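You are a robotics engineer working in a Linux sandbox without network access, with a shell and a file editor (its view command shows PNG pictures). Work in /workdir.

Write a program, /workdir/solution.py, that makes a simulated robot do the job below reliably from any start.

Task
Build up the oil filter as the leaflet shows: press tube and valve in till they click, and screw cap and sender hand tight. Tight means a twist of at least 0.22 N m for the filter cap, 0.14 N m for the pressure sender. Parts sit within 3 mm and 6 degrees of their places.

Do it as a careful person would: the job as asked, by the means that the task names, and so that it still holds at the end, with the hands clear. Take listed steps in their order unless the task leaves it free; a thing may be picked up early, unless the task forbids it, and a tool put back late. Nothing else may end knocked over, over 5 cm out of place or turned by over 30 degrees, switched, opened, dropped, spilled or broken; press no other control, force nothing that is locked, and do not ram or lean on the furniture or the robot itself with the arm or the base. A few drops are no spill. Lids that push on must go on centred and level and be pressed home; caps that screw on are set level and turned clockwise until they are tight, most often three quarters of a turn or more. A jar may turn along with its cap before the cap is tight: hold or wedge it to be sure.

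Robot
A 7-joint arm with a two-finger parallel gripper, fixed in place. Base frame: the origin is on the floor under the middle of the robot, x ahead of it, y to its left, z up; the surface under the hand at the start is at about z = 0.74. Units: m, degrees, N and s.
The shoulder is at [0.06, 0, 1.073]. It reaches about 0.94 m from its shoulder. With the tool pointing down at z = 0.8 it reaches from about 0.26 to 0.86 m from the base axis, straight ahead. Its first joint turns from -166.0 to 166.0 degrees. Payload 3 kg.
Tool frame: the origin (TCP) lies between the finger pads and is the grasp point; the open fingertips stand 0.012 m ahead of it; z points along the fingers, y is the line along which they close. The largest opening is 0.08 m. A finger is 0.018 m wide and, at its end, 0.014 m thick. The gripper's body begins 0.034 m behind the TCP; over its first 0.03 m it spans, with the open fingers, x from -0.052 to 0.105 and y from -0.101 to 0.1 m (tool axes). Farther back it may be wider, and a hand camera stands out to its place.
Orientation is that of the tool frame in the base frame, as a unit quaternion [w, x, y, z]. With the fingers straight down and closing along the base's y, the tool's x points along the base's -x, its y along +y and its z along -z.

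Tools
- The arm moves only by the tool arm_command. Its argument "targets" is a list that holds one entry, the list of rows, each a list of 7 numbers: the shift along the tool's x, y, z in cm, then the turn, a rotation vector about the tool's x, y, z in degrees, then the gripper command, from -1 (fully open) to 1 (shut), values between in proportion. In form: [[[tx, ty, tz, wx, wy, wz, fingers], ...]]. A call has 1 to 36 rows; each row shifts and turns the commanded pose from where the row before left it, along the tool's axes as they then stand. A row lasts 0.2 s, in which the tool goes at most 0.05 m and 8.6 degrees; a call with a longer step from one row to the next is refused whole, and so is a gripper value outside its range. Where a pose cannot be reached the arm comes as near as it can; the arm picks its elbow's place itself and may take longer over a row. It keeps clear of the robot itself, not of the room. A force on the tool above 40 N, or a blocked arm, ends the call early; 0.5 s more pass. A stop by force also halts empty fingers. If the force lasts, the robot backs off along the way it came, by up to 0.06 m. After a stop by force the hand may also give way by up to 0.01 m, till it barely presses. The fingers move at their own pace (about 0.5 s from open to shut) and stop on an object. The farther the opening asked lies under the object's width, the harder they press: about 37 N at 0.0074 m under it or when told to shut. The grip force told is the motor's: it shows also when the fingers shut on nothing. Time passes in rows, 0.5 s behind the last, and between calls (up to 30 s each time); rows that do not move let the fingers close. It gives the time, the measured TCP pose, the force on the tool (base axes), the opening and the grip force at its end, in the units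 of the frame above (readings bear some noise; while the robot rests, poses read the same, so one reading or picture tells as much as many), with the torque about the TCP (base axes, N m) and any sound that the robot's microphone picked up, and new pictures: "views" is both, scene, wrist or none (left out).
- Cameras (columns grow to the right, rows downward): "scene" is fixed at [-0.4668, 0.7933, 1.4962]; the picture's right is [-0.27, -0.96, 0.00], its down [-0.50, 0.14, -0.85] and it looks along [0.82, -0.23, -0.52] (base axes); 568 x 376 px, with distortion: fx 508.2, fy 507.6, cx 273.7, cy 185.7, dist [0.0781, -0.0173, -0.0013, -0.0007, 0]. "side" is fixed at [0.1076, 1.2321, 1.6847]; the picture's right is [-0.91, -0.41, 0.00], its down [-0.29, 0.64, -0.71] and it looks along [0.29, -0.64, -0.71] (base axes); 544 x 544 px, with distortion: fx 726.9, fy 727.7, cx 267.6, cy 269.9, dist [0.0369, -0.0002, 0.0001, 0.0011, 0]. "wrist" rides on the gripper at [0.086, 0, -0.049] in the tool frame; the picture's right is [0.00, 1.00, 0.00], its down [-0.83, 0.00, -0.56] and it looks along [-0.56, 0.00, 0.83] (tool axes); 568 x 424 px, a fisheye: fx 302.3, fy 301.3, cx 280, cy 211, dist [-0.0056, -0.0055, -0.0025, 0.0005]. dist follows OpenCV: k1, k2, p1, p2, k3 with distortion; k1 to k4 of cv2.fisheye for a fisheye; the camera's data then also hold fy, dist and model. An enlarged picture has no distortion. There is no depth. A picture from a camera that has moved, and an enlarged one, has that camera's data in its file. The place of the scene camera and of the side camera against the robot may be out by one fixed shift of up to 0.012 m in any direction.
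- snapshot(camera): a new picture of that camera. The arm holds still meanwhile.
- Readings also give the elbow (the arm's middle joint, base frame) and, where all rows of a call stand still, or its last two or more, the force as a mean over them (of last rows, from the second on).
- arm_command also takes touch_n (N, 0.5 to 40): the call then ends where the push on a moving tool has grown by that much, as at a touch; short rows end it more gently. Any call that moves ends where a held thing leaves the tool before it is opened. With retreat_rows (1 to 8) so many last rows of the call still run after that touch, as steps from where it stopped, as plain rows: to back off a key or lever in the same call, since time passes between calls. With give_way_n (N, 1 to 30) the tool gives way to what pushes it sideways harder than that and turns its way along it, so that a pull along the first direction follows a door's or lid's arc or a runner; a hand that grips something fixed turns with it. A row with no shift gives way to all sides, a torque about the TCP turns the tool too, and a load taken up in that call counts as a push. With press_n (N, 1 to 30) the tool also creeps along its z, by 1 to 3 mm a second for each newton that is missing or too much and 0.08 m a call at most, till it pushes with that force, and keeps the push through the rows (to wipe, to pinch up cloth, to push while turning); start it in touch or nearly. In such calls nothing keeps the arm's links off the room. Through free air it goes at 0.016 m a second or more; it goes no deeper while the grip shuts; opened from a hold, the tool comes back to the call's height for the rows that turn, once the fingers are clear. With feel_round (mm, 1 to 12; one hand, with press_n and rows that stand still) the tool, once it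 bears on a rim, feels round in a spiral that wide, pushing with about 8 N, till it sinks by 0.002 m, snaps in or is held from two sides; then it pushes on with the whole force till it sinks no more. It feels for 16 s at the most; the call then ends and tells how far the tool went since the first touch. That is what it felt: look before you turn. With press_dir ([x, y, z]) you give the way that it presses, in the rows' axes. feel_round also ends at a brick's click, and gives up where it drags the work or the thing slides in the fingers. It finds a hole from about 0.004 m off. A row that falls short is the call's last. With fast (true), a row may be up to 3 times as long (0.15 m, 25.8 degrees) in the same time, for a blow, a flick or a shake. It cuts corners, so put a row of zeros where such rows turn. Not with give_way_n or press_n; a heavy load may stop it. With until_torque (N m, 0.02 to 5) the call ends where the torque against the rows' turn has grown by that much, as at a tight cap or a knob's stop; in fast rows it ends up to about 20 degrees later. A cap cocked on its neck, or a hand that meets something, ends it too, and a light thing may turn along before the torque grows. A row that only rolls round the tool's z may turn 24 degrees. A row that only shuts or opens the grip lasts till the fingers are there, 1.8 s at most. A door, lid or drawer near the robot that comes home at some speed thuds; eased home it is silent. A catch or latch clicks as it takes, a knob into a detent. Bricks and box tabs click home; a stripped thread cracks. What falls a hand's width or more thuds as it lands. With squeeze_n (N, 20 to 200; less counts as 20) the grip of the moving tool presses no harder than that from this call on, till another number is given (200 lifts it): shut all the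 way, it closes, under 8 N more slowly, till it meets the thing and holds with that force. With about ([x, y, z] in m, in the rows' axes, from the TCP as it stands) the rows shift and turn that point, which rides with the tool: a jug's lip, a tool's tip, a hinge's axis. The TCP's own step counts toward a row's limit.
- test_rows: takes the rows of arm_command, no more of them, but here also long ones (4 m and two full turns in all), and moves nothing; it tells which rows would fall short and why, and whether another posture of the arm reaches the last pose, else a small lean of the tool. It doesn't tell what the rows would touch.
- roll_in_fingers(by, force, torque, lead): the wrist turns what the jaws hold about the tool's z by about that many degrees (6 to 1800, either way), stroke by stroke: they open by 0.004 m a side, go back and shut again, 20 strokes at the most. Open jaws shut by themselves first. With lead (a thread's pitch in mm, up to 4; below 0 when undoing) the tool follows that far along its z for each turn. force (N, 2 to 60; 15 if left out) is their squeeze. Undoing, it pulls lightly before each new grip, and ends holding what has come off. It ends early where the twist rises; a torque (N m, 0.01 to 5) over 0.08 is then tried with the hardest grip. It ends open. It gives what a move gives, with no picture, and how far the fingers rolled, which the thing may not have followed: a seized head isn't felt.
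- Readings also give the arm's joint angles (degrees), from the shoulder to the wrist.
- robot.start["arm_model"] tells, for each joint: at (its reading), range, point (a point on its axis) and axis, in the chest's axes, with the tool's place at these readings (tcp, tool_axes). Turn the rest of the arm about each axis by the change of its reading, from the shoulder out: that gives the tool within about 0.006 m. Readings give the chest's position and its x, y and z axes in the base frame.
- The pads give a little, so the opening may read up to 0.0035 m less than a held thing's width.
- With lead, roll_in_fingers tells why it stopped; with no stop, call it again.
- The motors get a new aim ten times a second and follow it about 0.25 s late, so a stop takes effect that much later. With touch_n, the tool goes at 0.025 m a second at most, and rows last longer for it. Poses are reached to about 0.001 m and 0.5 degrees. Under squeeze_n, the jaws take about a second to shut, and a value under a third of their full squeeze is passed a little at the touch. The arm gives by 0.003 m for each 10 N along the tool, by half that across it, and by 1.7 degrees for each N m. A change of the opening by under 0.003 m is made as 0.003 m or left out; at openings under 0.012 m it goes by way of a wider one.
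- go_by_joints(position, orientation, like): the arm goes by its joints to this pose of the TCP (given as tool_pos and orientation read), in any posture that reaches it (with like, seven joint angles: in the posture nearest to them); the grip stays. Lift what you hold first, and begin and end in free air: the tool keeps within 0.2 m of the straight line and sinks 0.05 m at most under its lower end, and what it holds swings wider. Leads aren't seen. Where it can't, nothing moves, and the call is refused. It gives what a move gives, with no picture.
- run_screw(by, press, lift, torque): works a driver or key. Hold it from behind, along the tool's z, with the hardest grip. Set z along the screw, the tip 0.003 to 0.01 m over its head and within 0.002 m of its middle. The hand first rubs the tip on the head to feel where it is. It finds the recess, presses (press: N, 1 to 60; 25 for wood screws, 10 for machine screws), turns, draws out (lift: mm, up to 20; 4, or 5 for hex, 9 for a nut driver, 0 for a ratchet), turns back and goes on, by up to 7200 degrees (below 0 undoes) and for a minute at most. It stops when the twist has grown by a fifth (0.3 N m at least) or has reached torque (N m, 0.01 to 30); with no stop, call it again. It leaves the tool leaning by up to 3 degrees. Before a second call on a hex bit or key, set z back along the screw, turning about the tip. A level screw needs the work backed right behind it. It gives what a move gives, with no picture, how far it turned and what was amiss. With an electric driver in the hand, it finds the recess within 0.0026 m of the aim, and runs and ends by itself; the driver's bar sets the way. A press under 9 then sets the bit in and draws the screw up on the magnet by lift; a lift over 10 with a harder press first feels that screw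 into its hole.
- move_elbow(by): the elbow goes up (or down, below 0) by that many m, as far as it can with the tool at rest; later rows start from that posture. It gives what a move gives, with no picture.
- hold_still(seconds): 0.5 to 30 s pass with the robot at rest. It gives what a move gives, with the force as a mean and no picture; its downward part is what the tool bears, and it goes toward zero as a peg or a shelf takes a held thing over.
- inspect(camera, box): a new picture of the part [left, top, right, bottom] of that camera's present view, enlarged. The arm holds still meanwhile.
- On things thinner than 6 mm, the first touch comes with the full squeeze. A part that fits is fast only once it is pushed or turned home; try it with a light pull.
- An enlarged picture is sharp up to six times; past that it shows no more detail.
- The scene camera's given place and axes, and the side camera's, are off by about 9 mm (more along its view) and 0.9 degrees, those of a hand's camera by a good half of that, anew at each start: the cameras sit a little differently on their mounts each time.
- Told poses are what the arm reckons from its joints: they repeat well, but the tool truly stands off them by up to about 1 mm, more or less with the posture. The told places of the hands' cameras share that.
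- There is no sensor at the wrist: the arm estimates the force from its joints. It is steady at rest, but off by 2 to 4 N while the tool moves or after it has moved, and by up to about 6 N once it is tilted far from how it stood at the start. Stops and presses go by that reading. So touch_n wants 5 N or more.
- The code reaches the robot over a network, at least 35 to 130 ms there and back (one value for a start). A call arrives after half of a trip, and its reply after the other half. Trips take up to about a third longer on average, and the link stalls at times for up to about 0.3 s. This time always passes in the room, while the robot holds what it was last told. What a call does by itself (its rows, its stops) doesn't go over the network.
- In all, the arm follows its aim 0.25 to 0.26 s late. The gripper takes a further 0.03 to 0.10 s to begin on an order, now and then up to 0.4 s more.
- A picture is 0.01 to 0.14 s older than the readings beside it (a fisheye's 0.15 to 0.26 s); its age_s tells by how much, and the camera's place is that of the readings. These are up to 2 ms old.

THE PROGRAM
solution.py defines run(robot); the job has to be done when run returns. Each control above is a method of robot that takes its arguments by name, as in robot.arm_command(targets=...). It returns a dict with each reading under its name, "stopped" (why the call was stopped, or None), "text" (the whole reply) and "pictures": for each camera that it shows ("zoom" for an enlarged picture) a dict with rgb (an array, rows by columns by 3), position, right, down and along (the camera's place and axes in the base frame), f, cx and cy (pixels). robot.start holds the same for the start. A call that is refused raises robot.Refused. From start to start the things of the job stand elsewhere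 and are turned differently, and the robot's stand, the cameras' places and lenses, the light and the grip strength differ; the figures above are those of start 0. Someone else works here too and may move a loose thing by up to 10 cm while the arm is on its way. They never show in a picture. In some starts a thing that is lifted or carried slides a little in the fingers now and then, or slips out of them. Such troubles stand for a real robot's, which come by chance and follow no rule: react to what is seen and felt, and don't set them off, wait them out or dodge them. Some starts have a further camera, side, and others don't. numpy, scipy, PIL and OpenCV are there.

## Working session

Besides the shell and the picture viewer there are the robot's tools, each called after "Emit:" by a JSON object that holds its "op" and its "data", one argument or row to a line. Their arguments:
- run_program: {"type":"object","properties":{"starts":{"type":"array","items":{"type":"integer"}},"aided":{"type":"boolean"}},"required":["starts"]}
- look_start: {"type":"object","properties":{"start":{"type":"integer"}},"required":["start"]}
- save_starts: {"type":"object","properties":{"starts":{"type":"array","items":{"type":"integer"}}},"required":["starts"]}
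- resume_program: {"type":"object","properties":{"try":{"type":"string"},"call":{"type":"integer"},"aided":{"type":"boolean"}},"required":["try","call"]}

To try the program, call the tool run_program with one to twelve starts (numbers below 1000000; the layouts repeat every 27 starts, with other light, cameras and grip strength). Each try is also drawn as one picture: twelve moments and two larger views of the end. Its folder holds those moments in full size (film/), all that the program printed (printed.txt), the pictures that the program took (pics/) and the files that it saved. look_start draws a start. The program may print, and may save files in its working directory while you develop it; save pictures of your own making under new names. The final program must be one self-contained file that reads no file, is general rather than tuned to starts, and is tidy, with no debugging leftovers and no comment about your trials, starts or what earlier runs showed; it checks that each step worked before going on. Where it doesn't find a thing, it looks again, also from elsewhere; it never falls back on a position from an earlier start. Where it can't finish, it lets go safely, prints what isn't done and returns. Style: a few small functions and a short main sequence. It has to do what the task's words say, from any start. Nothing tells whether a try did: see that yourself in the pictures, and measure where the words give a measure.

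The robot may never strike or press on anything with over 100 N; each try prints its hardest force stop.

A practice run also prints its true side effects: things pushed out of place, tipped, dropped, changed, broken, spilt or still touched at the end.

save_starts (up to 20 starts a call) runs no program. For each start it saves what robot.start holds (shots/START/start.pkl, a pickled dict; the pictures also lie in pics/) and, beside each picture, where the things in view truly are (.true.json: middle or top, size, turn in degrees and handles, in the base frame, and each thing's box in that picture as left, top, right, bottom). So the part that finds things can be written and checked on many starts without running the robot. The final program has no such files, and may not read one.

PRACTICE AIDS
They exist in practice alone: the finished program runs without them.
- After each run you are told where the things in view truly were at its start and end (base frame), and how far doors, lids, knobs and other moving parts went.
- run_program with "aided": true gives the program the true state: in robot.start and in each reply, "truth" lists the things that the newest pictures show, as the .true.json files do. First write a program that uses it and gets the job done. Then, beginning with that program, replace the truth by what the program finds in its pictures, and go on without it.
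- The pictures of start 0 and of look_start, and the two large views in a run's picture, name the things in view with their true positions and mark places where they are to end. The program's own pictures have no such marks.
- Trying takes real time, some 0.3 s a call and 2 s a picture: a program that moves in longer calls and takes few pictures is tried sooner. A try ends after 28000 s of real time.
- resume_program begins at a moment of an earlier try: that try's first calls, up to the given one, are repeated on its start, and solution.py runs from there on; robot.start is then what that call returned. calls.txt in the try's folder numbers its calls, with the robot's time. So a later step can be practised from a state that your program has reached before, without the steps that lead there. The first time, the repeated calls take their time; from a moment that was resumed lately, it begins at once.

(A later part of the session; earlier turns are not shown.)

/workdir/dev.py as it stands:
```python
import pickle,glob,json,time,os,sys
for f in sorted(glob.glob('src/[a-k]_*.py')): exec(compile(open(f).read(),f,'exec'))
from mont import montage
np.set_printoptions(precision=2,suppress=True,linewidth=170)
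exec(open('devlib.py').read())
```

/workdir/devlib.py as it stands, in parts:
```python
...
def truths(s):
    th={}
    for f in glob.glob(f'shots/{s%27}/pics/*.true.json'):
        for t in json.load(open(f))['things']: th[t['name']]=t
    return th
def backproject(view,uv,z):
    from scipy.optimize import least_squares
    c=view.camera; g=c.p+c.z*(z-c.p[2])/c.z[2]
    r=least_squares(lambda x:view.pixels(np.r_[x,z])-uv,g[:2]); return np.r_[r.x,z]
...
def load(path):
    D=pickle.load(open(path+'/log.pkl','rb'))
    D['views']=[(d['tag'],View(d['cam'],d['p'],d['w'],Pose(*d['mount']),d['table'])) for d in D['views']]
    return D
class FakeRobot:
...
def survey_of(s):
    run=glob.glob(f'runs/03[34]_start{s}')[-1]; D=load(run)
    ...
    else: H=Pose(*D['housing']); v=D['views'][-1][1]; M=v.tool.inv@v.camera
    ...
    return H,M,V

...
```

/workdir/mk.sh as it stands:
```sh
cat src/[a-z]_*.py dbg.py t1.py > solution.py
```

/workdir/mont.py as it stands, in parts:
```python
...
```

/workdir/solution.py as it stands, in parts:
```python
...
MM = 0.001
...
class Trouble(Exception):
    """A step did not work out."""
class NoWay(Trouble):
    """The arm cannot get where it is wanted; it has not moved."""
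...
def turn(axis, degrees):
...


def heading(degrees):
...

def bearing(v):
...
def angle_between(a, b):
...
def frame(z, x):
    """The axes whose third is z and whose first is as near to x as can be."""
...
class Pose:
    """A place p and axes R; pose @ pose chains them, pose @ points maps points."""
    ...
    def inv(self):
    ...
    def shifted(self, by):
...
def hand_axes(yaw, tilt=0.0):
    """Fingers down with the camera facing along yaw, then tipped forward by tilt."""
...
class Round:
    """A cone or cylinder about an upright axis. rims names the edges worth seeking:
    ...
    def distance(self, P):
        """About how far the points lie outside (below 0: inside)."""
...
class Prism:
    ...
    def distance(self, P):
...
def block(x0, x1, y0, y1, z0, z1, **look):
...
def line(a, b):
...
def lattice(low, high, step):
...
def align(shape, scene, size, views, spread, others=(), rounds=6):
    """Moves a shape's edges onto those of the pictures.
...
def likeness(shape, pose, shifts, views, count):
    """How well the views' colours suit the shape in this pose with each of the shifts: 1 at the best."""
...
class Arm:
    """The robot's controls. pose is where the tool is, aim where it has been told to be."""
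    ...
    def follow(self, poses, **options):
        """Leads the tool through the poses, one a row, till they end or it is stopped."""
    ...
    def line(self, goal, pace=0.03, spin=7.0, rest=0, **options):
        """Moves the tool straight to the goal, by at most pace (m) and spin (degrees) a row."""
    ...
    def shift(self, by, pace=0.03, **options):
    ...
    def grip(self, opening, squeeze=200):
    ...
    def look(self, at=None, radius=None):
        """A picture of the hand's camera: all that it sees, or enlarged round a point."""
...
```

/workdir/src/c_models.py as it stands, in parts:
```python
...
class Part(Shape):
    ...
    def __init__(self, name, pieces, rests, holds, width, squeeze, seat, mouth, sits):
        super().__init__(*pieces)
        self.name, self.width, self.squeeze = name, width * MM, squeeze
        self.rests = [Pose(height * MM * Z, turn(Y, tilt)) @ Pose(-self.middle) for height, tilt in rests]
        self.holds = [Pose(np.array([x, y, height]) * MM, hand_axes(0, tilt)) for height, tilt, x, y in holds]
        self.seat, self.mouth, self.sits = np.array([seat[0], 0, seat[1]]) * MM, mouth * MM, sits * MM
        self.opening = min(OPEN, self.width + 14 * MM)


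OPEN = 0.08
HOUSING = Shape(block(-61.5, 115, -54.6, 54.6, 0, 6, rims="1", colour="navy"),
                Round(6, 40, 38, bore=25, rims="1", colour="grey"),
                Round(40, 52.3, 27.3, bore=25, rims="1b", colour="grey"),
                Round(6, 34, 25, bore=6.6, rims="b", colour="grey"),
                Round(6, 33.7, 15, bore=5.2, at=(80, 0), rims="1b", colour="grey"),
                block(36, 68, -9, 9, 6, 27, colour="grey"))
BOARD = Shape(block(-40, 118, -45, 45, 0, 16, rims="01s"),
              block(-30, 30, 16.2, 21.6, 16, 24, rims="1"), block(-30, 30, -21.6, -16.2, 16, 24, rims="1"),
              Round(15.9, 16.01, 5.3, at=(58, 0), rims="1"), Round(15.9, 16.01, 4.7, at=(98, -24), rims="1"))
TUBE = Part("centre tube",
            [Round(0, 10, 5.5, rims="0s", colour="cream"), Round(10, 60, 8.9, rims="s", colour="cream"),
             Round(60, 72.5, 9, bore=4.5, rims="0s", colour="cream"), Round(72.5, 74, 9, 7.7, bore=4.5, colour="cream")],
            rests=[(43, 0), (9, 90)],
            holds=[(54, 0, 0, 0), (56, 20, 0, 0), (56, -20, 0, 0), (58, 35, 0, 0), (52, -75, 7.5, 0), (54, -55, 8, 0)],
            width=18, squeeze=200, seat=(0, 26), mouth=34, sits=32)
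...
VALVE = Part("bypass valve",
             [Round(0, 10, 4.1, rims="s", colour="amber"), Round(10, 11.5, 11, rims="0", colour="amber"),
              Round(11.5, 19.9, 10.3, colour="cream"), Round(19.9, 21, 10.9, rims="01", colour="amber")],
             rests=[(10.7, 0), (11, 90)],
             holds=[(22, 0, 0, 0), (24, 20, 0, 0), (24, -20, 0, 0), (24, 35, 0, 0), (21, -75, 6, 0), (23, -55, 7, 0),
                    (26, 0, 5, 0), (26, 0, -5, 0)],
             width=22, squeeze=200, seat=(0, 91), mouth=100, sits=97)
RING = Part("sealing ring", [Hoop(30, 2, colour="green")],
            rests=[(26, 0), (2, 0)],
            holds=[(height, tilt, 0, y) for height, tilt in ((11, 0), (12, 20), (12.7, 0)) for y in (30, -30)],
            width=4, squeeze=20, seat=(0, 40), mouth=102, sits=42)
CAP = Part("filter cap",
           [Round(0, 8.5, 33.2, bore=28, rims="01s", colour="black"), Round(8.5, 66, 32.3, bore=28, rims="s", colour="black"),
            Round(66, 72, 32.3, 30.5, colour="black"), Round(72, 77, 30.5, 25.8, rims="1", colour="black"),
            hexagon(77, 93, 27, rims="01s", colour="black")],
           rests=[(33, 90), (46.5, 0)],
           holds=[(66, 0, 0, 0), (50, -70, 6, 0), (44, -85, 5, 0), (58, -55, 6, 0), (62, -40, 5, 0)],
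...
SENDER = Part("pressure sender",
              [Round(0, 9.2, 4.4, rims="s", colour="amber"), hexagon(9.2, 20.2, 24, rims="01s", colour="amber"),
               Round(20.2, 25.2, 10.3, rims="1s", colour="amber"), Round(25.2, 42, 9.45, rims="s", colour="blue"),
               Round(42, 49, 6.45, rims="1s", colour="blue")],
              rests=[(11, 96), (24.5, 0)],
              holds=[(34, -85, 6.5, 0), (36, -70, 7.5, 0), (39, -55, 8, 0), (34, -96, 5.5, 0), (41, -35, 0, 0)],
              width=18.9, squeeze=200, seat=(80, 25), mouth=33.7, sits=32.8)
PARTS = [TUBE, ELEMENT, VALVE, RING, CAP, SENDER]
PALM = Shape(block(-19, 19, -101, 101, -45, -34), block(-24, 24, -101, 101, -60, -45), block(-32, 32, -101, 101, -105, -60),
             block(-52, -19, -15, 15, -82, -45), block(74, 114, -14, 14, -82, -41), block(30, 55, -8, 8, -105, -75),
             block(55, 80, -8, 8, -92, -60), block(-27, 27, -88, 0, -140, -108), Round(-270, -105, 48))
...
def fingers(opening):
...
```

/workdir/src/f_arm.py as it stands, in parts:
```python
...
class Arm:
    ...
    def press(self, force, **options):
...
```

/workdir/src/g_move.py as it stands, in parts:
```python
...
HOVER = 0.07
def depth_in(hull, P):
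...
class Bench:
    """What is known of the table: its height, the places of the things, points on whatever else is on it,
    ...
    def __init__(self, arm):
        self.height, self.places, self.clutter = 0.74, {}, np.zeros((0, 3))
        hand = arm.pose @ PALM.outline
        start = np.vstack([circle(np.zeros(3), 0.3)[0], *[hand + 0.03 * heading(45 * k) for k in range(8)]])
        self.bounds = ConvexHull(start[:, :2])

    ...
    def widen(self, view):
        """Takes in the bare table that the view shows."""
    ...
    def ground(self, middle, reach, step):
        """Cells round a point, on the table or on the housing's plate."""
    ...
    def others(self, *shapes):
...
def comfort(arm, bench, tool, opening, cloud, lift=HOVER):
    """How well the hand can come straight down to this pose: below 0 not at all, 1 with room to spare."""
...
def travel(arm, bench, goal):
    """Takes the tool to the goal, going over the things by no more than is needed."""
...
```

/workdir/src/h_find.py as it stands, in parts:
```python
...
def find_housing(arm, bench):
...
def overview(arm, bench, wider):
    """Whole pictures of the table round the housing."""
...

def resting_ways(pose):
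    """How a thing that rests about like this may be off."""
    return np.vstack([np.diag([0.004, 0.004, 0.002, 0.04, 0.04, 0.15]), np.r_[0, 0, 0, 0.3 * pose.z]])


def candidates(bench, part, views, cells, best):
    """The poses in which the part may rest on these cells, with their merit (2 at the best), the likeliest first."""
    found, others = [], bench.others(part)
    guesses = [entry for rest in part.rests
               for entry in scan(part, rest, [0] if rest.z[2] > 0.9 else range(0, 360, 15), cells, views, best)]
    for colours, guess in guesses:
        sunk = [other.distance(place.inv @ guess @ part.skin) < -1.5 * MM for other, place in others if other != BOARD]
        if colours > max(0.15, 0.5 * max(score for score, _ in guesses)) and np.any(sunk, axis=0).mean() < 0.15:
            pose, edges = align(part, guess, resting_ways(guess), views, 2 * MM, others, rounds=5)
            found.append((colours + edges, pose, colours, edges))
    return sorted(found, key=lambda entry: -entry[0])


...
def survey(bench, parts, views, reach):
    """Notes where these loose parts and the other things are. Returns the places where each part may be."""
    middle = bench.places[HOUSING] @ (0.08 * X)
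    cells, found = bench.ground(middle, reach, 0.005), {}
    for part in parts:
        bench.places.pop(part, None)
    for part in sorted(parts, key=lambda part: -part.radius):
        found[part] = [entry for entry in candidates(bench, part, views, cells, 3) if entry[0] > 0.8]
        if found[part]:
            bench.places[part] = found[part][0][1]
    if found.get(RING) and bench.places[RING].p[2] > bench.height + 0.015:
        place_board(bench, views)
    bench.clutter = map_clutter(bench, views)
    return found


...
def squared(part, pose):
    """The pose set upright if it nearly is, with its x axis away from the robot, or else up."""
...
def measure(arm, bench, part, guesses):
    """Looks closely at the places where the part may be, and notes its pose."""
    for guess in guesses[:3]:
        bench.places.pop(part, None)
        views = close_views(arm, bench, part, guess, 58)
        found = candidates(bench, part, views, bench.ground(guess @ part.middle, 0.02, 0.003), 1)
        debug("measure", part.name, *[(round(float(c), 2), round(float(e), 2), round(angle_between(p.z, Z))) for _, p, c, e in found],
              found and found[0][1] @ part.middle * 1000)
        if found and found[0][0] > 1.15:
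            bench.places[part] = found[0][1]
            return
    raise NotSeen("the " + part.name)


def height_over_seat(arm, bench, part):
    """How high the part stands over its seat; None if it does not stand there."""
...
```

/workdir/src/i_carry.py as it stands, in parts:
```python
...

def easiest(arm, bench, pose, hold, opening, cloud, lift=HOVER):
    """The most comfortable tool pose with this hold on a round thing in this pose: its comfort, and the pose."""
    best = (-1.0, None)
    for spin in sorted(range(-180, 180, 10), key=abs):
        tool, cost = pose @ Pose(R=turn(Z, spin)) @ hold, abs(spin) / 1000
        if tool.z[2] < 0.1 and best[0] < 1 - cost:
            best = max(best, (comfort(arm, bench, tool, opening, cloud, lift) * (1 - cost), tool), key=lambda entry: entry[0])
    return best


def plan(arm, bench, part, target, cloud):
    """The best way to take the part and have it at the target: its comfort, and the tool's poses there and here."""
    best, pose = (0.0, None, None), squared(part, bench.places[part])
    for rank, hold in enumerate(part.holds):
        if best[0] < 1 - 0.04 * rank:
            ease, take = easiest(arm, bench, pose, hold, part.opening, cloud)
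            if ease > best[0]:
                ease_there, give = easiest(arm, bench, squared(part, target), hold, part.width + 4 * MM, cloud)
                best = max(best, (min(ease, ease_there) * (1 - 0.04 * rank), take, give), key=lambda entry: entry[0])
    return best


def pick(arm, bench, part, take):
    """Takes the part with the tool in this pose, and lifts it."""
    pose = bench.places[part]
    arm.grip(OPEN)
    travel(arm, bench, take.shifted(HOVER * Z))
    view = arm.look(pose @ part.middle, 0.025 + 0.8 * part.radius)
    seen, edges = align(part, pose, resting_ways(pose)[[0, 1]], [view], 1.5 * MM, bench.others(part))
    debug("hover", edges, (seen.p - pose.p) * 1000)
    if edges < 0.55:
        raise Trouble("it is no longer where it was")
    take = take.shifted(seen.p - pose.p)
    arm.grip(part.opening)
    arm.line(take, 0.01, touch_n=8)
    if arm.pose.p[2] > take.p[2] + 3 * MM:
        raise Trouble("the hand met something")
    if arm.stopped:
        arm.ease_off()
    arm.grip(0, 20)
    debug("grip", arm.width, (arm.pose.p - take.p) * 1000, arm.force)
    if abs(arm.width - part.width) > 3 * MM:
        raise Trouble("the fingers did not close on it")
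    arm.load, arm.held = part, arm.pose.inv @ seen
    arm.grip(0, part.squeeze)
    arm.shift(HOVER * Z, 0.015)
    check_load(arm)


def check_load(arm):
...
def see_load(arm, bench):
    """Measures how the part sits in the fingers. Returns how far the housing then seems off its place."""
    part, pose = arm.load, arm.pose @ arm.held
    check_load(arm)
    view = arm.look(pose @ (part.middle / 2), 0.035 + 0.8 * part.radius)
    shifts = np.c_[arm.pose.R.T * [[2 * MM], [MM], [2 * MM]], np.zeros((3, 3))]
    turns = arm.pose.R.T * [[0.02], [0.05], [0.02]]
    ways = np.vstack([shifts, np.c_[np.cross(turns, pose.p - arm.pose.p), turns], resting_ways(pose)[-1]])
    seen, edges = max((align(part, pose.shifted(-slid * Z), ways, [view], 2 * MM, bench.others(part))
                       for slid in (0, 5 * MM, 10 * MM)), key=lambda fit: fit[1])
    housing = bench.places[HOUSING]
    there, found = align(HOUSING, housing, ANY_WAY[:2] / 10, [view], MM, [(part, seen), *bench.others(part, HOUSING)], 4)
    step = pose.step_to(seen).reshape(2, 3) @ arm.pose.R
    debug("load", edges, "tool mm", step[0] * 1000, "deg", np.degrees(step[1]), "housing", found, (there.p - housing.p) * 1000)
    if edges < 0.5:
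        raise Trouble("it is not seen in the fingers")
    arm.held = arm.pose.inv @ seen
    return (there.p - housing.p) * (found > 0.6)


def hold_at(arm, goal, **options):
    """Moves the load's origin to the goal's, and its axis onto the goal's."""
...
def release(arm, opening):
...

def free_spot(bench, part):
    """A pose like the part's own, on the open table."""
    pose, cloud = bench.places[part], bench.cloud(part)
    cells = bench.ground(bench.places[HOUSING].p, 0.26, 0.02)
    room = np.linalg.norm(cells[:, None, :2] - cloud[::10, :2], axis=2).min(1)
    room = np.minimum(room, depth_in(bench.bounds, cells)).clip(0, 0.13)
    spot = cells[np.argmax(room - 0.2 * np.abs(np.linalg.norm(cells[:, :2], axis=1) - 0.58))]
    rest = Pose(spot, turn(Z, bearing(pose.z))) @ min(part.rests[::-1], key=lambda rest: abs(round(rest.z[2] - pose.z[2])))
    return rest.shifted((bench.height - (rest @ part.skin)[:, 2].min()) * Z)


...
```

View /workdir/v/a.png

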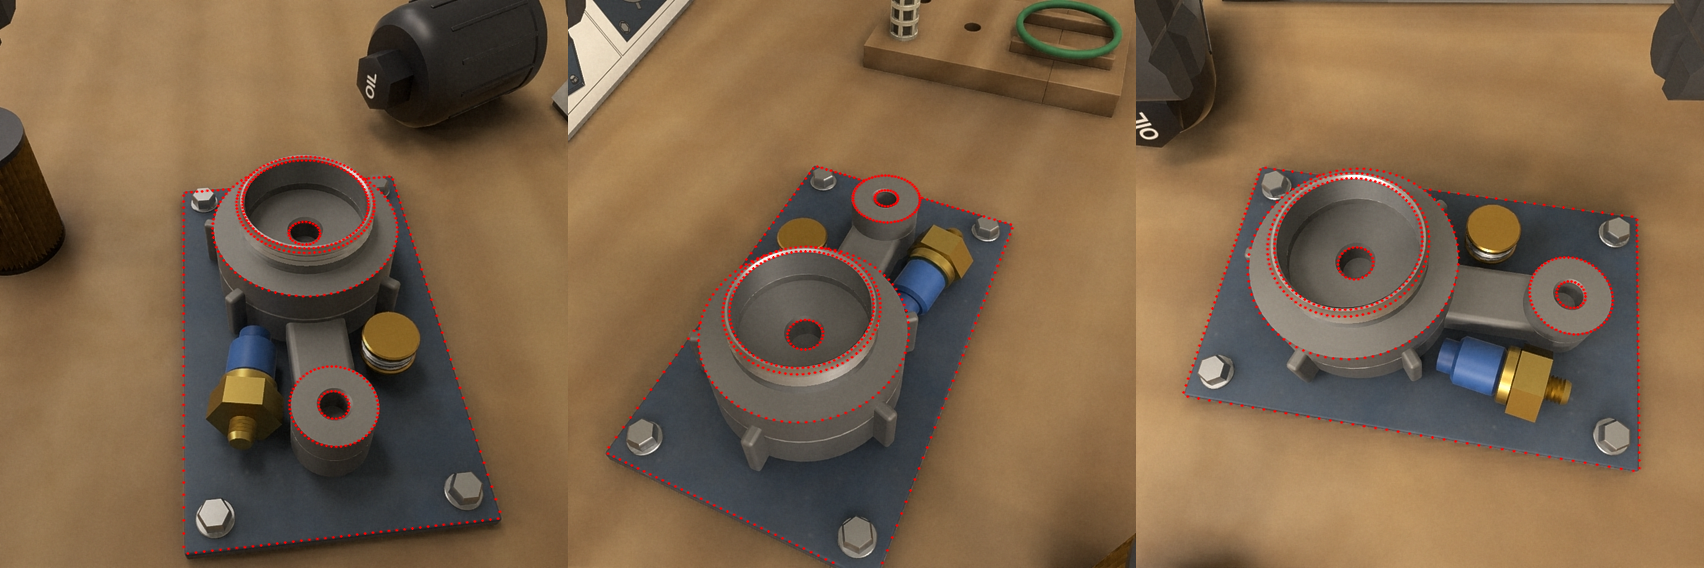

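```bash
cd /workdir && cat > p16.py <<'EOF'
exec(open('dev.py').read())
H,M,V=survey_of(6); D=load('runs/034_start6'); W=[v for t,v in D['views'] if t=='measure_housing'][-4:-1]
for v in W: v.camera=v.tool@M
def bp(k,u,v,z): return (H.inv@backproject(W[k],np.array([567-(u-568*k),567-v]),H.p[2]+z*MM)*1e3).round(1)
for z in (24,28,32): print(z,'ribs',bp(0,229,299,z),bp(0,395,287,z),bp(1,750,440,z),bp(1,888,413,z),bp(2,1292,367,z),bp(2,1414,368,z))
print('bolts',bp(2,1213,370,12),bp(2,1613,436,12),bp(2,1618,228,12),bp(2,1275,183,12),bp(0,213,516,12),bp(1,641,434,12))
EOF
python p16.py
```

```text
24 ribs [ 23.9 -33.5  24. ] [25.2 34.8 24. ] [-41.2   1.1  24. ] [-12.3 -38.8  24. ] [-16.2 -40.2  24. ] [ 27.7 -33.6  24. ]
28 ribs [ 26.9 -33.4  28. ] [28.3 33.5 28. ] [-42.5  -0.3  28. ] [-14.2 -39.3  28. ] [-15.  -40.9  28. ] [ 27.9 -34.4  28. ]
32 ribs [ 30.  -33.2  32. ] [31.3 32.3 32. ] [-43.8  -1.7  32. ] [-16.1 -39.9  32. ] [-13.7 -41.6  32. ] [ 28.1 -35.3  32. ]
bolts [-49.8 -43.9  12. ] [103.3 -44.3  12. ] [104.6  43.8  12. ] [-49.4  43.1  12. ] [105.7 -43.8  12. ] [-51.7  43.3  12. ]
```

```bash
cd /workdir && python - <<'EOF'
s=open('src/c_models.py').read()
s=s.replace('''                block(36, 68, -9, 9, 6, 27, colour="grey"))''','''                block(36, 68, -9, 9, 6, 27, colour="grey"),
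                *[Round(6, 28, 3.5, at=42 * heading(rib)[:2], colour="grey") for rib in (-110, -50, 50, 110, 180)],
                *[Round(6, 12, 6, at=bolt, colour="grey") for bolt in product((-50, 104.5), (-43.5, 43.5))])''')
s=s.replace("holds=[(34, -85, 6.5, 0), (36, -70, 7.5, 0), (39, -55, 8, 0), (34, -96, 5.5, 0), (41, -35, 0, 0)]","holds=[(35, -78, 7, 0), (37, -65, 8, 0), (34, -86, 6.5, 0), (41, -35, 0, 0)]")
s=s.replace('''(21, -75, 6, 0), (23, -55, 7, 0),
                    (26, 0, 5, 0), (26, 0, -5, 0)],''','''(21, -75, 6, 0), (23, -55, 7, 0)],''')
s=s.replace("min(OPEN, self.width + 14 * MM)","min(OPEN, self.width * 1.1 + 8 * MM)")
open('src/c_models.py','w').write(s)

s=open('src/h_find.py').read()
s=s.replace('''def resting_ways(pose):
    """How a thing that rests about like this may be off."""
    return np.vstack([np.diag([0.004, 0.004, 0.002, 0.04, 0.04, 0.15]), np.r_[0, 0, 0, 0.3 * pose.z]])


def candidates(bench, part, views, cells, best):
    """The poses in which the part may rest on these cells, with their merit (2 at the best), the likeliest first."""
''','''def resting_ways(pose):
    """How a thing that rests about like this may be off: in x and y, turned two ways, and in height and tilt."""
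    ways = np.diag([0.004, 0.004, 0.002, 0.04, 0.04, 0.15])
    return np.vstack([ways[[0, 1, 5]], np.r_[0, 0, 0, 0.3 * pose.z], ways[2:5]])


def candidates(bench, part, views, cells, best, freedom):
    """The poses in which the part may rest on these cells, with their merit (2 at the best), the likeliest first."""
''')
s=s.replace("align(part, guess, resting_ways(guess), views, 2 * MM, others, rounds=5)","align(part, guess, resting_ways(guess)[:freedom], views, 2 * MM, others, rounds=5)")
s=s.replace("candidates(bench, part, views, cells, 3)","candidates(bench, part, views, cells, best=3, freedom=4)")
s=s.replace("0.02, 0.003), 1)","0.02, 0.003), best=1, freedom=7)")
s=s.replace("        found[part] = [entry for entry in candidates(bench, part, views, cells, best=3, freedom=4) if entry[0] > 0.8]\n        if found[part]:\n            bench.places[part] = found[part][0][1]\n",
"""        entries = candidates(bench, part, views, cells, best=3, freedom=4)
        debug("survey", part.name, *[(round(float(m), 2), round(angle_between(p.z, Z)), (p @ part.middle * 1000).round()) for m, p, *_ in entries[:2]])
        found[part] = [pose for merit, pose, *_ in entries if merit > 0.8]
        if found[part]:
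            bench.places[part] = found[part][0]
""")
open('src/h_find.py','w').write(s)

s=open('src/i_carry.py').read()
s=s.replace('''def plan(arm, bench, part, target, cloud):
    """The best way to take the part and have it at the target: its comfort, and the tool's poses there and here."""
    best, pose = (0.0, None, None), squared(part, bench.places[part])
    for rank, hold in enumerate(part.holds):
        if best[0] < 1 - 0.04 * rank:''','''def plan(arm, bench, part, holds, target):
    """The best way to take the part and have it at the target: its comfort, and the tool's poses here and there."""
    best, pose, cloud = (0.0, None, None), squared(part, bench.places[part]), bench.cloud(part)
    for rank, hold in enumerate(holds):
        if best[0] < 0.9 - 0.03 * rank:''').replace("(1 - 0.04 * rank), take, give)","(1 - 0.03 * rank), take, give)")
s=s.replace("resting_ways(pose)[[0, 1]]","resting_ways(pose)[:2]").replace("resting_ways(pose)[-1]","resting_ways(pose)[3]")
a=s.index("def free_spot")
s=s[:a]+'''# ---------------------------------------------------------------- freeing parts that are hemmed in

def hemmed_in(arm, bench, part):
    """Whether the part will be hard to take once those before it are in."""
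    earlier, pose = PARTS[:PARTS.index(part)], squared(part, bench.places[part])
    cloud = np.vstack([bench.cloud(part, *earlier), *[bench.seat(other) @ other.skin for other in earlier]])
    return all(easiest(arm, bench, pose, hold, part.opening, cloud)[0] < 0.25 for hold in part.holds)


def open_spots(bench, part, middle, reach):
    """Places on the table round a point, the most open and handy first."""
    cloud, cells = bench.cloud(part)[::7], bench.ground(middle, reach, 0.02)
    room = np.linalg.norm(cells[:, None, :2] - cloud[cloud[:, 2] > bench.height + 0.015, :2], axis=2).min(1)
    room = np.minimum(room, depth_in(bench.bounds, cells)).clip(0, 0.13)
    return cells[np.argsort(0.2 * np.abs(np.linalg.norm(cells[:, :2], axis=1) - 0.58) - room)]


def spare_holds(part):
    """Holds on a lying part that serve only to move it aside."""
    holds = [Pose([back, 0, part.holds[-2].p[2]], hand_axes(0, tilt) @ turn(Z, side))
             for tilt, side, back in product((-90, -110, -130, -70), (180, 0), (6 * MM, 11 * MM))]
    return [hold for hold in holds if PALM.distance(hold.inv @ part.skin).min() > 2 * MM]


def carry_aside(arm, bench, part):
    pose = squared(part, bench.places[part])
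    lying, spot = pose.z[2] < 0.7, open_spots(bench, part, bench.places[HOUSING].p, 0.26)[0]
    for yaw in (180, 120, -120):
        rest = Pose(spot, turn(Z, bearing(spot) + yaw - bearing(pose.z))) @ Pose(R=pose.R) @ Pose(-part.middle)
        rest = rest.shifted((spot[2] - (rest @ part.skin)[:, 2].min()) * Z)
        ease, take, give = plan(arm, bench, part, part.holds + spare_holds(part) * int(lying), rest)
        debug("aside", part.name, yaw, ease)
        if ease > 0.2:
            pick(arm, bench, part, take)
            return put_down(arm, bench, give)
    raise NoWay("the hand cannot get at it")


def drag_aside(arm, bench, part):
    """Draws the part out into the open under the tips of the shut fingers."""
    pose, cloud = bench.places[part], bench.cloud(part)
    skin = pose @ part.skin
    top = skin[skin[:, 2] > skin[:, 2].max() - 1.5 * MM].mean(0)
    tall = cloud[(cloud[:, 2] > skin[:, 2].min() + 4 * MM) & (np.linalg.norm(cloud - top, axis=1) < 0.2)]
    for spot in open_spots(bench, part, top, 0.1)[:40]:
        steps = np.linspace(0.05, 1, 20)[:, None] * (spot - top) * [1, 1, 0]
        if any(part.distance(pose.inv @ (tall - step)).min(initial=1) < -MM for step in steps):
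            continue
        passed = np.vstack([cloud[np.linalg.norm(cloud - top, axis=1) < 0.4] - step for step in steps[::4]])
        ease, tool = easiest(arm, bench, Pose(top, frame(Z, top)), FINGERTIPS, 0, np.vstack([cloud, passed]))
        debug("drag", part.name, ease, steps[-1])
        if ease > 0.1:
            touch_with_fingertips(arm, bench, tool)
            arm.shift(steps[-1], 4 * MM, press_n=6)
            return arm.shift(HOVER * Z, 0.015)
    raise NoWay("the hand cannot get at it")


def touch_with_fingertips(arm, bench, tool):
    arm.grip(0, 20)
    travel(arm, bench, tool.shifted(HOVER * Z))
    arm.line(tool.shifted(0.01 * Z), 0.01, touch_n=8)
    if not arm.stopped:
        arm.line(tool.shifted(-4 * MM * Z), 2 * MM, touch_n=7)


def move_aside(arm, bench, part, guesses):
    measure(arm, bench, part, guesses)
    try:
        carry_aside(arm, bench, part)
    except NoWay:
        if arm.load:
            raise
        drag_aside(arm, bench, part)
'''
s=s.replace('''def easiest(''','''FINGERTIPS = Pose(0.012 * Z, hand_axes(0))


def easiest(''',1)
s=s.replace("arm.shift(HOVER * Z, 0.015)\n\n\n# ----","arm.shift(HOVER * Z, 0.015)\n\n\n# ----")
open('src/i_carry.py','w').write(s)
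EOF
cat > src/j_job.py <<'EOF'


# ---------------------------------------------------------------- putting the parts in

def load_height(arm, bench):
    return (arm.pose @ arm.held).p[2] - bench.height


def line_up(arm, bench, give):
    """Brings the load over its seat, and down to just above where it goes in."""
    part, seat = arm.load, bench.seat(arm.load)
    tops = [(pose @ shape.outline)[:, 2].max() for shape, pose in bench.others(part)
            if np.linalg.norm((pose.p - seat.p)[:2]) < 0.01]
    clear = max(tops + [bench.height + part.mouth]) + 0.018
    travel(arm, bench, give.shifted((clear - (give @ arm.held).p[2]) * Z))
    for height in (clear, bench.height + part.mouth + 5 * MM):
        hold_at(arm, Pose([*seat.p[:2], height]), touch_n=8)
        if arm.stopped and load_height(arm, bench) > part.mouth + 0.01:
            raise Trouble("it met something on its way")
        seat = bench.seat(part).shifted(see_load(arm, bench))
        hold_at(arm, Pose([*seat.p[:2], height]))


def lower(arm, bench):
    """Lowers the load till it bears, and feels for the hole if it is on the rim."""
    part, arm.clicked = arm.load, False
    arm.shift((part.seat[2] - 2 * MM - load_height(arm, bench)) * Z, 3 * MM, touch_n=7)
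    debug("lowered", load_height(arm, bench) * 1000, arm.force, arm.clicked)
    if load_height(arm, bench) > part.sits:
        arm.press(8, feel_round=4)
        debug("felt", load_height(arm, bench) * 1000, arm.force, arm.stopped, arm.pose.p)
    check_load(arm)
    if load_height(arm, bench) > part.sits:
        raise Trouble("it did not go in")


def press_till_click(arm):
    for force in (12, 18, 24, 30):
        if not arm.clicked:
            arm.press(force)
            debug(" press", force, arm.force, arm.pose.p * 1000, arm.clicked)
    if not arm.clicked:
        arm.shift(-0.02 * Z, 3 * MM)
        debug(" shove", arm.force, arm.pose.p * 1000, arm.clicked, arm.stopped)


def drop_ring(arm, bench):
    """Lets the ring go just over the element, where the fingers end, and sees that it falls."""
    arm.shift((RING.mouth - load_height(arm, bench)) * Z, 3 * MM)
    pose = arm.pose @ arm.held
    release(arm, RING.width + 4 * MM)
    for _ in range(8):
        clings = likeness(RING, pose, lattice([-0.003] * 3, [0.004] * 3, 0.003).reshape(-1, 3), [arm.look(pose.p, 0.07)], 300).max()
        debug("clings", clings)
        if clings < 0.3:
            return
        arm.follow([arm.aim.shifted(0.006 * Z), arm.aim] * 4)


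def set_in(arm, bench, give):
    """Sets the load on its seat, presses it home if it is one that clicks, and lets go."""
    part = arm.load
    line_up(arm, bench, give)
    if part is RING:
        drop_ring(arm, bench)
    else:
        lower(arm, bench)
        if part in CLICKING:
            press_till_click(arm)
        release(arm, min(OPEN, part.opening + 0.012))
        debug("released", arm.force, (arm.pose.p - arm.aim.p) * 1000)
    bench.places[part] = bench.seat(part)
    arm.shift(HOVER * Z, 0.012)


def push_home(arm, bench, part):
    """Presses a part that stands too high on its seat with the tips of the shut fingers."""
    top = bench.places[part] @ (2 * part.middle)
    tool = easiest(arm, bench, Pose(top, frame(Z, top)), FINGERTIPS, 0, bench.cloud(part))[1]
    if tool is None:
        raise NoWay("the hand cannot get at it")
    arm.clicked = False
    touch_with_fingertips(arm, bench, tool)
    press_till_click(arm)
    arm.shift(HOVER * Z, 0.012)


# ---------------------------------------------------------------- screwing

class Thread:
    """How a part is screwed: the hold and the opening round it, the pitch (m), and the twist to end with (N m)."""

    def __init__(self, hold, opening, pitch, twist):
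        self.hold, self.opening, self.pitch, self.twist = hold, opening, pitch, twist


CLICKING = (TUBE, VALVE)
THREADS = {CAP: Thread(Pose(0.067 * Z, hand_axes(0)), OPEN, 3 * MM, 0.55),
           SENDER: Thread(Pose(0.027 * Z, hand_axes(0, -35)), 0.04, 1.6 * MM, 0.45)}


def stroke_yaws(arm, bench, part):
    """The longest run of yaws, clockwise, through which the hand can turn the part."""
    thread, cloud, runs = THREADS[part], bench.cloud(part), [[]]
    yaws = range(360, 0, -8)
    free = [comfort(arm, bench, bench.seat(part) @ Pose(R=turn(Z, yaw)) @ thread.hold, thread.opening, cloud, 0.02) > 0.5
            for yaw in yaws]
    for yaw, fine in zip([*yaws] * 2, free * 2):
        runs = runs[:-1] + [runs[-1] + [yaw]] if fine else runs + [[]]
    run = max(runs, key=len)[:35]
    debug("stroke", run[:1], len(run), bearing(bench.places[HOUSING].R[:, 0]))
    if len(run) < 8:
        raise NoWay("there is no room to turn it")
    return run


def tighten(arm, thread, idle):
    """Turns on by small steps; whether the twist grew enough, or the stalled hexagon began to prise the fingers open."""
    narrowest = arm.width
    for _ in range(28):
        arm.line(Pose(arm.aim.p, turn(Z, -2) @ arm.aim.R), spin=1.01, rest=2)
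        narrowest = min(narrowest, arm.width)
        debug("   creep", arm.torque[2] - idle, arm.width, arm.force)
        if arm.torque[2] - idle > thread.twist or arm.width > narrowest + 1.5 * MM:
            return True
    return False


def screw(arm, bench, part):
    """Turns the part down stroke by stroke; whether it came tight."""
    thread, seat, yaws = THREADS[part], bench.seat(part), stroke_yaws(arm, bench, part)
    height, sink = bench.places[part].p[2] - seat.p[2], thread.pitch * 8 / 360

    def tools(heights):
        return [seat @ Pose(max(z, 0) * Z, turn(Z, yaw)) @ thread.hold for yaw, z in zip(yaws, heights)]

    arm.grip(thread.opening)
    travel(arm, bench, tools([height + HOVER])[0])
    arm.line(tools([height])[0], 0.01, touch_n=8)
    if arm.stopped:
        raise Trouble("the hand met something")
    stiff = tight = False
    for _ in range(int((height + 1.5 * thread.pitch) / sink / (len(yaws) - 1)) + 4):
        idle = arm.torque[2]
        arm.grip(0)
        if arm.width < thread.opening / 2:
            raise Trouble("the fingers did not close on it")
        if stiff:
            tight, stiff = tighten(arm, thread, idle), False
        else:
            arm.follow(tools(height - sink * np.arange(len(yaws))), until_torque=0.35)
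            stiff = bool(arm.stopped)
        turned = int((yaws[0] - bearing(-arm.aim.R[:, 0]) + 12) % 360 - 12) // 8
        height -= sink * turned
        debug(" stroke", turned * 8, height * 1000, arm.width, arm.force, arm.torque[2], (arm.stopped or "")[:50])
        closed = arm.torque[2]
        arm.grip(thread.opening)
        if tight:
            debug(" twist", closed - arm.torque[2])
            break
        arm.follow(tools([height] * (max(turned, 0) + 1))[::-1])
    arm.shift(HOVER * Z, 0.012)
    return tight


# ---------------------------------------------------------------- the job

ATTEMPTS = 8


def look_over(arm, bench, part):
    """Finds the part and those that come after it; from more places if it is not seen at first."""
    loose = PARTS[PARTS.index(part):]
    arm.grip(OPEN)
    found = survey(bench, loose, overview(arm, bench, bench.missed), 0.6 if bench.missed else 0.4)
    return {other: poses for other, poses in found.items() if poses}


def fetch(arm, bench, part):
    """Takes up the part, after moving aside what is hemmed in. Returns the tool's pose for setting it in."""
    found = look_over(arm, bench, part)
    for other in found:
        while other in found and other is not RING and bench.moves[other] < 3 and hemmed_in(arm, bench, other):
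            bench.moves[other] += 1
            with suppress(NoWay):
                move_aside(arm, bench, other, found[other])
            found = look_over(arm, bench, part)
    bench.missed = True
    measure(arm, bench, part, found.get(part, []))
    bench.missed = False
    rise = (part.mouth if part is RING else part.sits) - part.seat[2]
    ease, take, give = plan(arm, bench, part, part.holds, bench.seat(part).shifted(rise * Z))
    debug("plan", ease, take and (bearing(-take.R[:, 0]), angle_between(take.z, -Z), bearing(-give.R[:, 0]), angle_between(give.z, -Z)))
    if take is None:
        raise NoWay("the hand cannot get at it")
    pick(arm, bench, part, take)
    return give


def let_go(arm, bench):
    """Puts back what the hand carries, and lifts the hand clear."""
    if arm.load and arm.width > arm.load.width / 2:
        with suppress(Trouble):
            arm.shift(HOVER * Z, 0.012)
            return put_down(arm, bench, bench.places[arm.load] @ arm.held.inv)
    release(arm, min(OPEN, arm.width + 0.012))
    arm.shift(HOVER * Z, 0.012)


def install(arm, bench, part):
    """Gets the part onto its seat and fast, looking at it after each attempt; whether that worked."""
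    height, tight = None, False
    for _ in range(ATTEMPTS):
        debug("=====", part.name, height, tight, "t", time.time() - T0)
        try:
            if height is None:
                set_in(arm, bench, fetch(arm, bench, part))
            elif part in THREADS:
                tight = screw(arm, bench, part)
            else:
                push_home(arm, bench, part)
        except Trouble as trouble:
            print(f"{part.name}: {trouble}")
            debug("TROUBLE", trouble, arm.stopped)
            let_go(arm, bench)
        with suppress(Trouble):
            height = height_over_seat(arm, bench, part)
        if height is not None and height < 1.5 * MM and (tight or part not in THREADS):
            return True
    return False


def main(robot):
    arm = Arm(robot)
    bench, left = Bench(arm), list(PARTS)
    try:
        find_housing(arm, bench)
        while left and install(arm, bench, left[0]):
            left.pop(0)
    except Trouble as trouble:
        print(trouble)
    print("not done: " + ", ".join(part.name for part in left) if left else "the filter is built up")
EOF
python - <<'EOF'
s=open('src/g_move.py').read()
s=s.replace("        hand = arm.pose @ PALM.outline\n","        self.missed, self.moves = False, dict.fromkeys(PARTS, 0)\n        hand = arm.pose @ PALM.outline\n")
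open('src/g_move.py','w').write(s)
EOF
cat > dbg.py <<'EOF'


# ---- development logging
import pickle, time, sys
np.set_printoptions(precision=3, suppress=True, linewidth=170)
LOG = []
T0 = time.time()
_look = Arm.look
def _logged(self, at=None, radius=None):
    v = _look(self, at, radius)
    cam = dict(v.lens); cam['rgb'] = cv2.imencode('.png', v.rgb)[1]
    f = sys._getframe(1)
    LOG.append(dict(tag=f.f_code.co_name, by=f.f_back.f_code.co_name, cam=cam, p=v.tool.p, w=v.opening, table=v.table,
                    mount=(self.mount.p, self.mount.R), held=self.load and (self.held.p, self.held.R), load=self.load and self.load.name,
                    places={NAME(k): (p.p, p.R) for k, p in BENCH[0].places.items()}))
    debug('  [pic %d %s]' % (len(LOG) - 1, LOG[-1]['tag']), end='')
    return v
Arm.look = _logged
BENCH = []
_init = Bench.__init__
def _binit(self, arm):
    _init(self, arm); BENCH.append(self)
Bench.__init__ = _binit
def NAME(k): return 'housing' if k is HOUSING else 'board' if k is BOARD else k.name
_note = Arm.note
def _noted(self, reply):
    _note(self, reply)
    if reply.get('heard') or 'heard' in reply['text']: debug('  HEARD', reply.get('heard'), 't', reply['t'])
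    if reply['stopped'] and 'grew' not in reply['stopped'] and 'grown' not in reply['stopped']: debug('  STOP', reply['stopped'][:150], 't', reply['t'], self.force)
Arm.note = _noted
def debug(*a, end='\n'):
    print(*[round(float(x),3) if isinstance(x,(float,np.floating)) else x for x in a],file=DBG,flush=True,end=end)
DBG=open('debug.txt','w')
def run(robot):
    try:
        main(robot)
    finally:
        pickle.dump(dict(views=LOG), open('log.pkl', 'wb')); debug('time',time.time()-T0)
EOF
echo 'cat src/[a-z]_*.py dbg.py > solution.py' > mk.sh; sh mk.sh
cat > p13.py <<'EOF'
exec(open('dev.py').read())
def pick(arm,b,part,take): pass
def put_down(arm,b,give): pass
def touch_with_fingertips(*a): pass
for s in [int(a) for a in sys.argv[1:]]:
    H,M,V=survey_of(s); th=truths(s)
    arm=Arm(FakeRobot(s)); b=Bench(arm); b.height=H.p[2]; b.places[HOUSING]=H; arm.shift=lambda *a,**k:None
    for v in V: b.widen(v)
    d=debug; debug=lambda *a:None; survey(b,PARTS,V,0.4); debug=d
    print('--',s)
    for part in PARTS:
        if part is not RING and hemmed_in(arm,b,part):
            try: carry_aside(arm,b,part)
            except NoWay:
                try: drag_aside(arm,b,part)
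                except NoWay: print('no drag')
for k in PARTS: b.places[k]=b.seat(k)
stroke_yaws(arm,b,SENDER); b.places.pop(SENDER); stroke_yaws(arm,b,CAP)
EOF
time python p13.py 6 12 19 22 18 4 1 2 5 7 0
```

```text
-- 6
aside bypass valve 180 0.0
aside bypass valve 120 0.0
aside bypass valve -120 0.0
drag bypass valve 0.823 [ 0.08  0.04 -0.  ]
aside pressure sender 180 0.0
aside pressure sender 120 0.0
aside pressure sender -120 0.0
drag pressure sender 1.0 [-0.04 -0.08 -0.  ]
-- 12
aside pressure sender 180 0.548
-- 19
aside bypass valve 180 0.82
aside pressure sender 180 0.502
-- 22
aside pressure sender 180 0.027
aside pressure sender 120 0.027
aside pressure sender -120 0.027
drag pressure sender 1.0 [-0.04  0.04 -0.  ]
-- 18
aside pressure sender 180 0.0
aside pressure sender 120 0.0
aside pressure sender -120 0.0
drag pressure sender 1.0 [-0.06 -0.04 -0.  ]
-- 4
aside pressure sender 180 0.128
aside pressure sender 120 0.228
-- 1
aside filter cap 180 0.94
-- 2
-- 5
aside bypass valve 180 0.492
aside pressure sender 180 0.08
aside pressure sender 120 0.08
aside pressure sender -120 0.08
drag pressure sender 0.977 [ 0.08 -0.04 -0.  ]
-- 7
aside filter cap 180 0.7
aside pressure sender 180 0.0
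aside pressure sender 120 0.0
aside pressure sender -120 0.0
drag pressure sender -0.021 [ 0.   -0.08 -0.  ]
drag pressure sender -0.022 [ 0.   -0.06 -0.  ]
drag pressure sender -0.021 [ 0.02 -0.06 -0.  ]
drag pressure sender -0.023 [-0.02 -0.08 -0.  ]
drag pressure sender -0.037 [-0.02 -0.06 -0.  ]
drag pressure sender -0.021 [ 0.02 -0.08 -0.  ]
drag pressure sender -0.058 [ 0.  -0.1 -0. ]
drag pressure sender -0.022 [ 0.   -0.04 -0.  ]
drag pressure sender -0.099 [-0.04 -0.06 -0.  ]
drag pressure sender -0.022 [ 0.02 -0.04 -0.  ]
drag pressure sender -0.008 [ 0.04 -0.06 -0.  ]
drag pressure sender -0.021 [ 0.04 -0.08 -0.  ]
drag pressure sender -0.023 [ 0.   -0.02 -0.  ]
drag pressure sender -0.035 [-0.02 -0.04 -0.  ]
drag pressure sender -0.0 [ 0.02 -0.02 -0.  ]
drag pressure sender -0.028 [-0.04 -0.04 -0.  ]
drag pressure sender -0.021 [ 0.  0. -0.]
drag pressure sender -0.021 [ 0.04 -0.04 -0.  ]
drag pressure sender -0.021 [ 0.06 -0.06 -0.  ]
drag pressure sender -0.026 [-0.02 -0.02 -0.  ]
drag pressure sender -0.024 [-0.06 -0.04 -0.  ]
drag pressure sender -0.001 [-0.02  0.   -0.  ]
drag pressure sender -0.024 [ 0.    0.02 -0.  ]
drag pressure sender -0.009 [-0.04 -0.02 -0.  ]
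drag pressure sender -0.021 [ 0.02  0.   -0.  ]
drag pressure sender -0.021 [ 0.04 -0.02 -0.  ]
drag pressure sender -0.021 [ 0.06 -0.04 -0.  ]
drag pressure sender -0.02 [-0.02  0.02 -0.  ]
drag pressure sender -0.025 [-0.08 -0.02 -0.  ]
drag pressure sender -0.01 [-0.06 -0.02 -0.  ]
drag pressure sender -0.014 [-0.04  0.   -0.  ]
drag pressure sender -0.021 [ 0.04  0.   -0.  ]
drag pressure sender -0.024 [ 0.    0.04 -0.  ]
drag pressure sender -0.021 [ 0.02  0.02 -0.  ]
drag pressure sender -0.021 [ 0.06 -0.02 -0.  ]
no drag
-- 0
stroke [288] 5 -45.383Traceback (most recent call last):
  File "/workdir/p13.py", line 18, in <module>
    stroke_yaws(arm,b,SENDER); b.places.pop(SENDER); stroke_yaws(arm,b,CAP)
    ~~~~~~~~~~~^^^^^^^^^^^^^^
  File "src/j_job.py", line 113, in stroke_yaws
    raise NoWay("there is no room to turn it")
NoWay: there is no room to turn it

real	4m44.737s
user	5m17.875s
sys	0m1.403s
```

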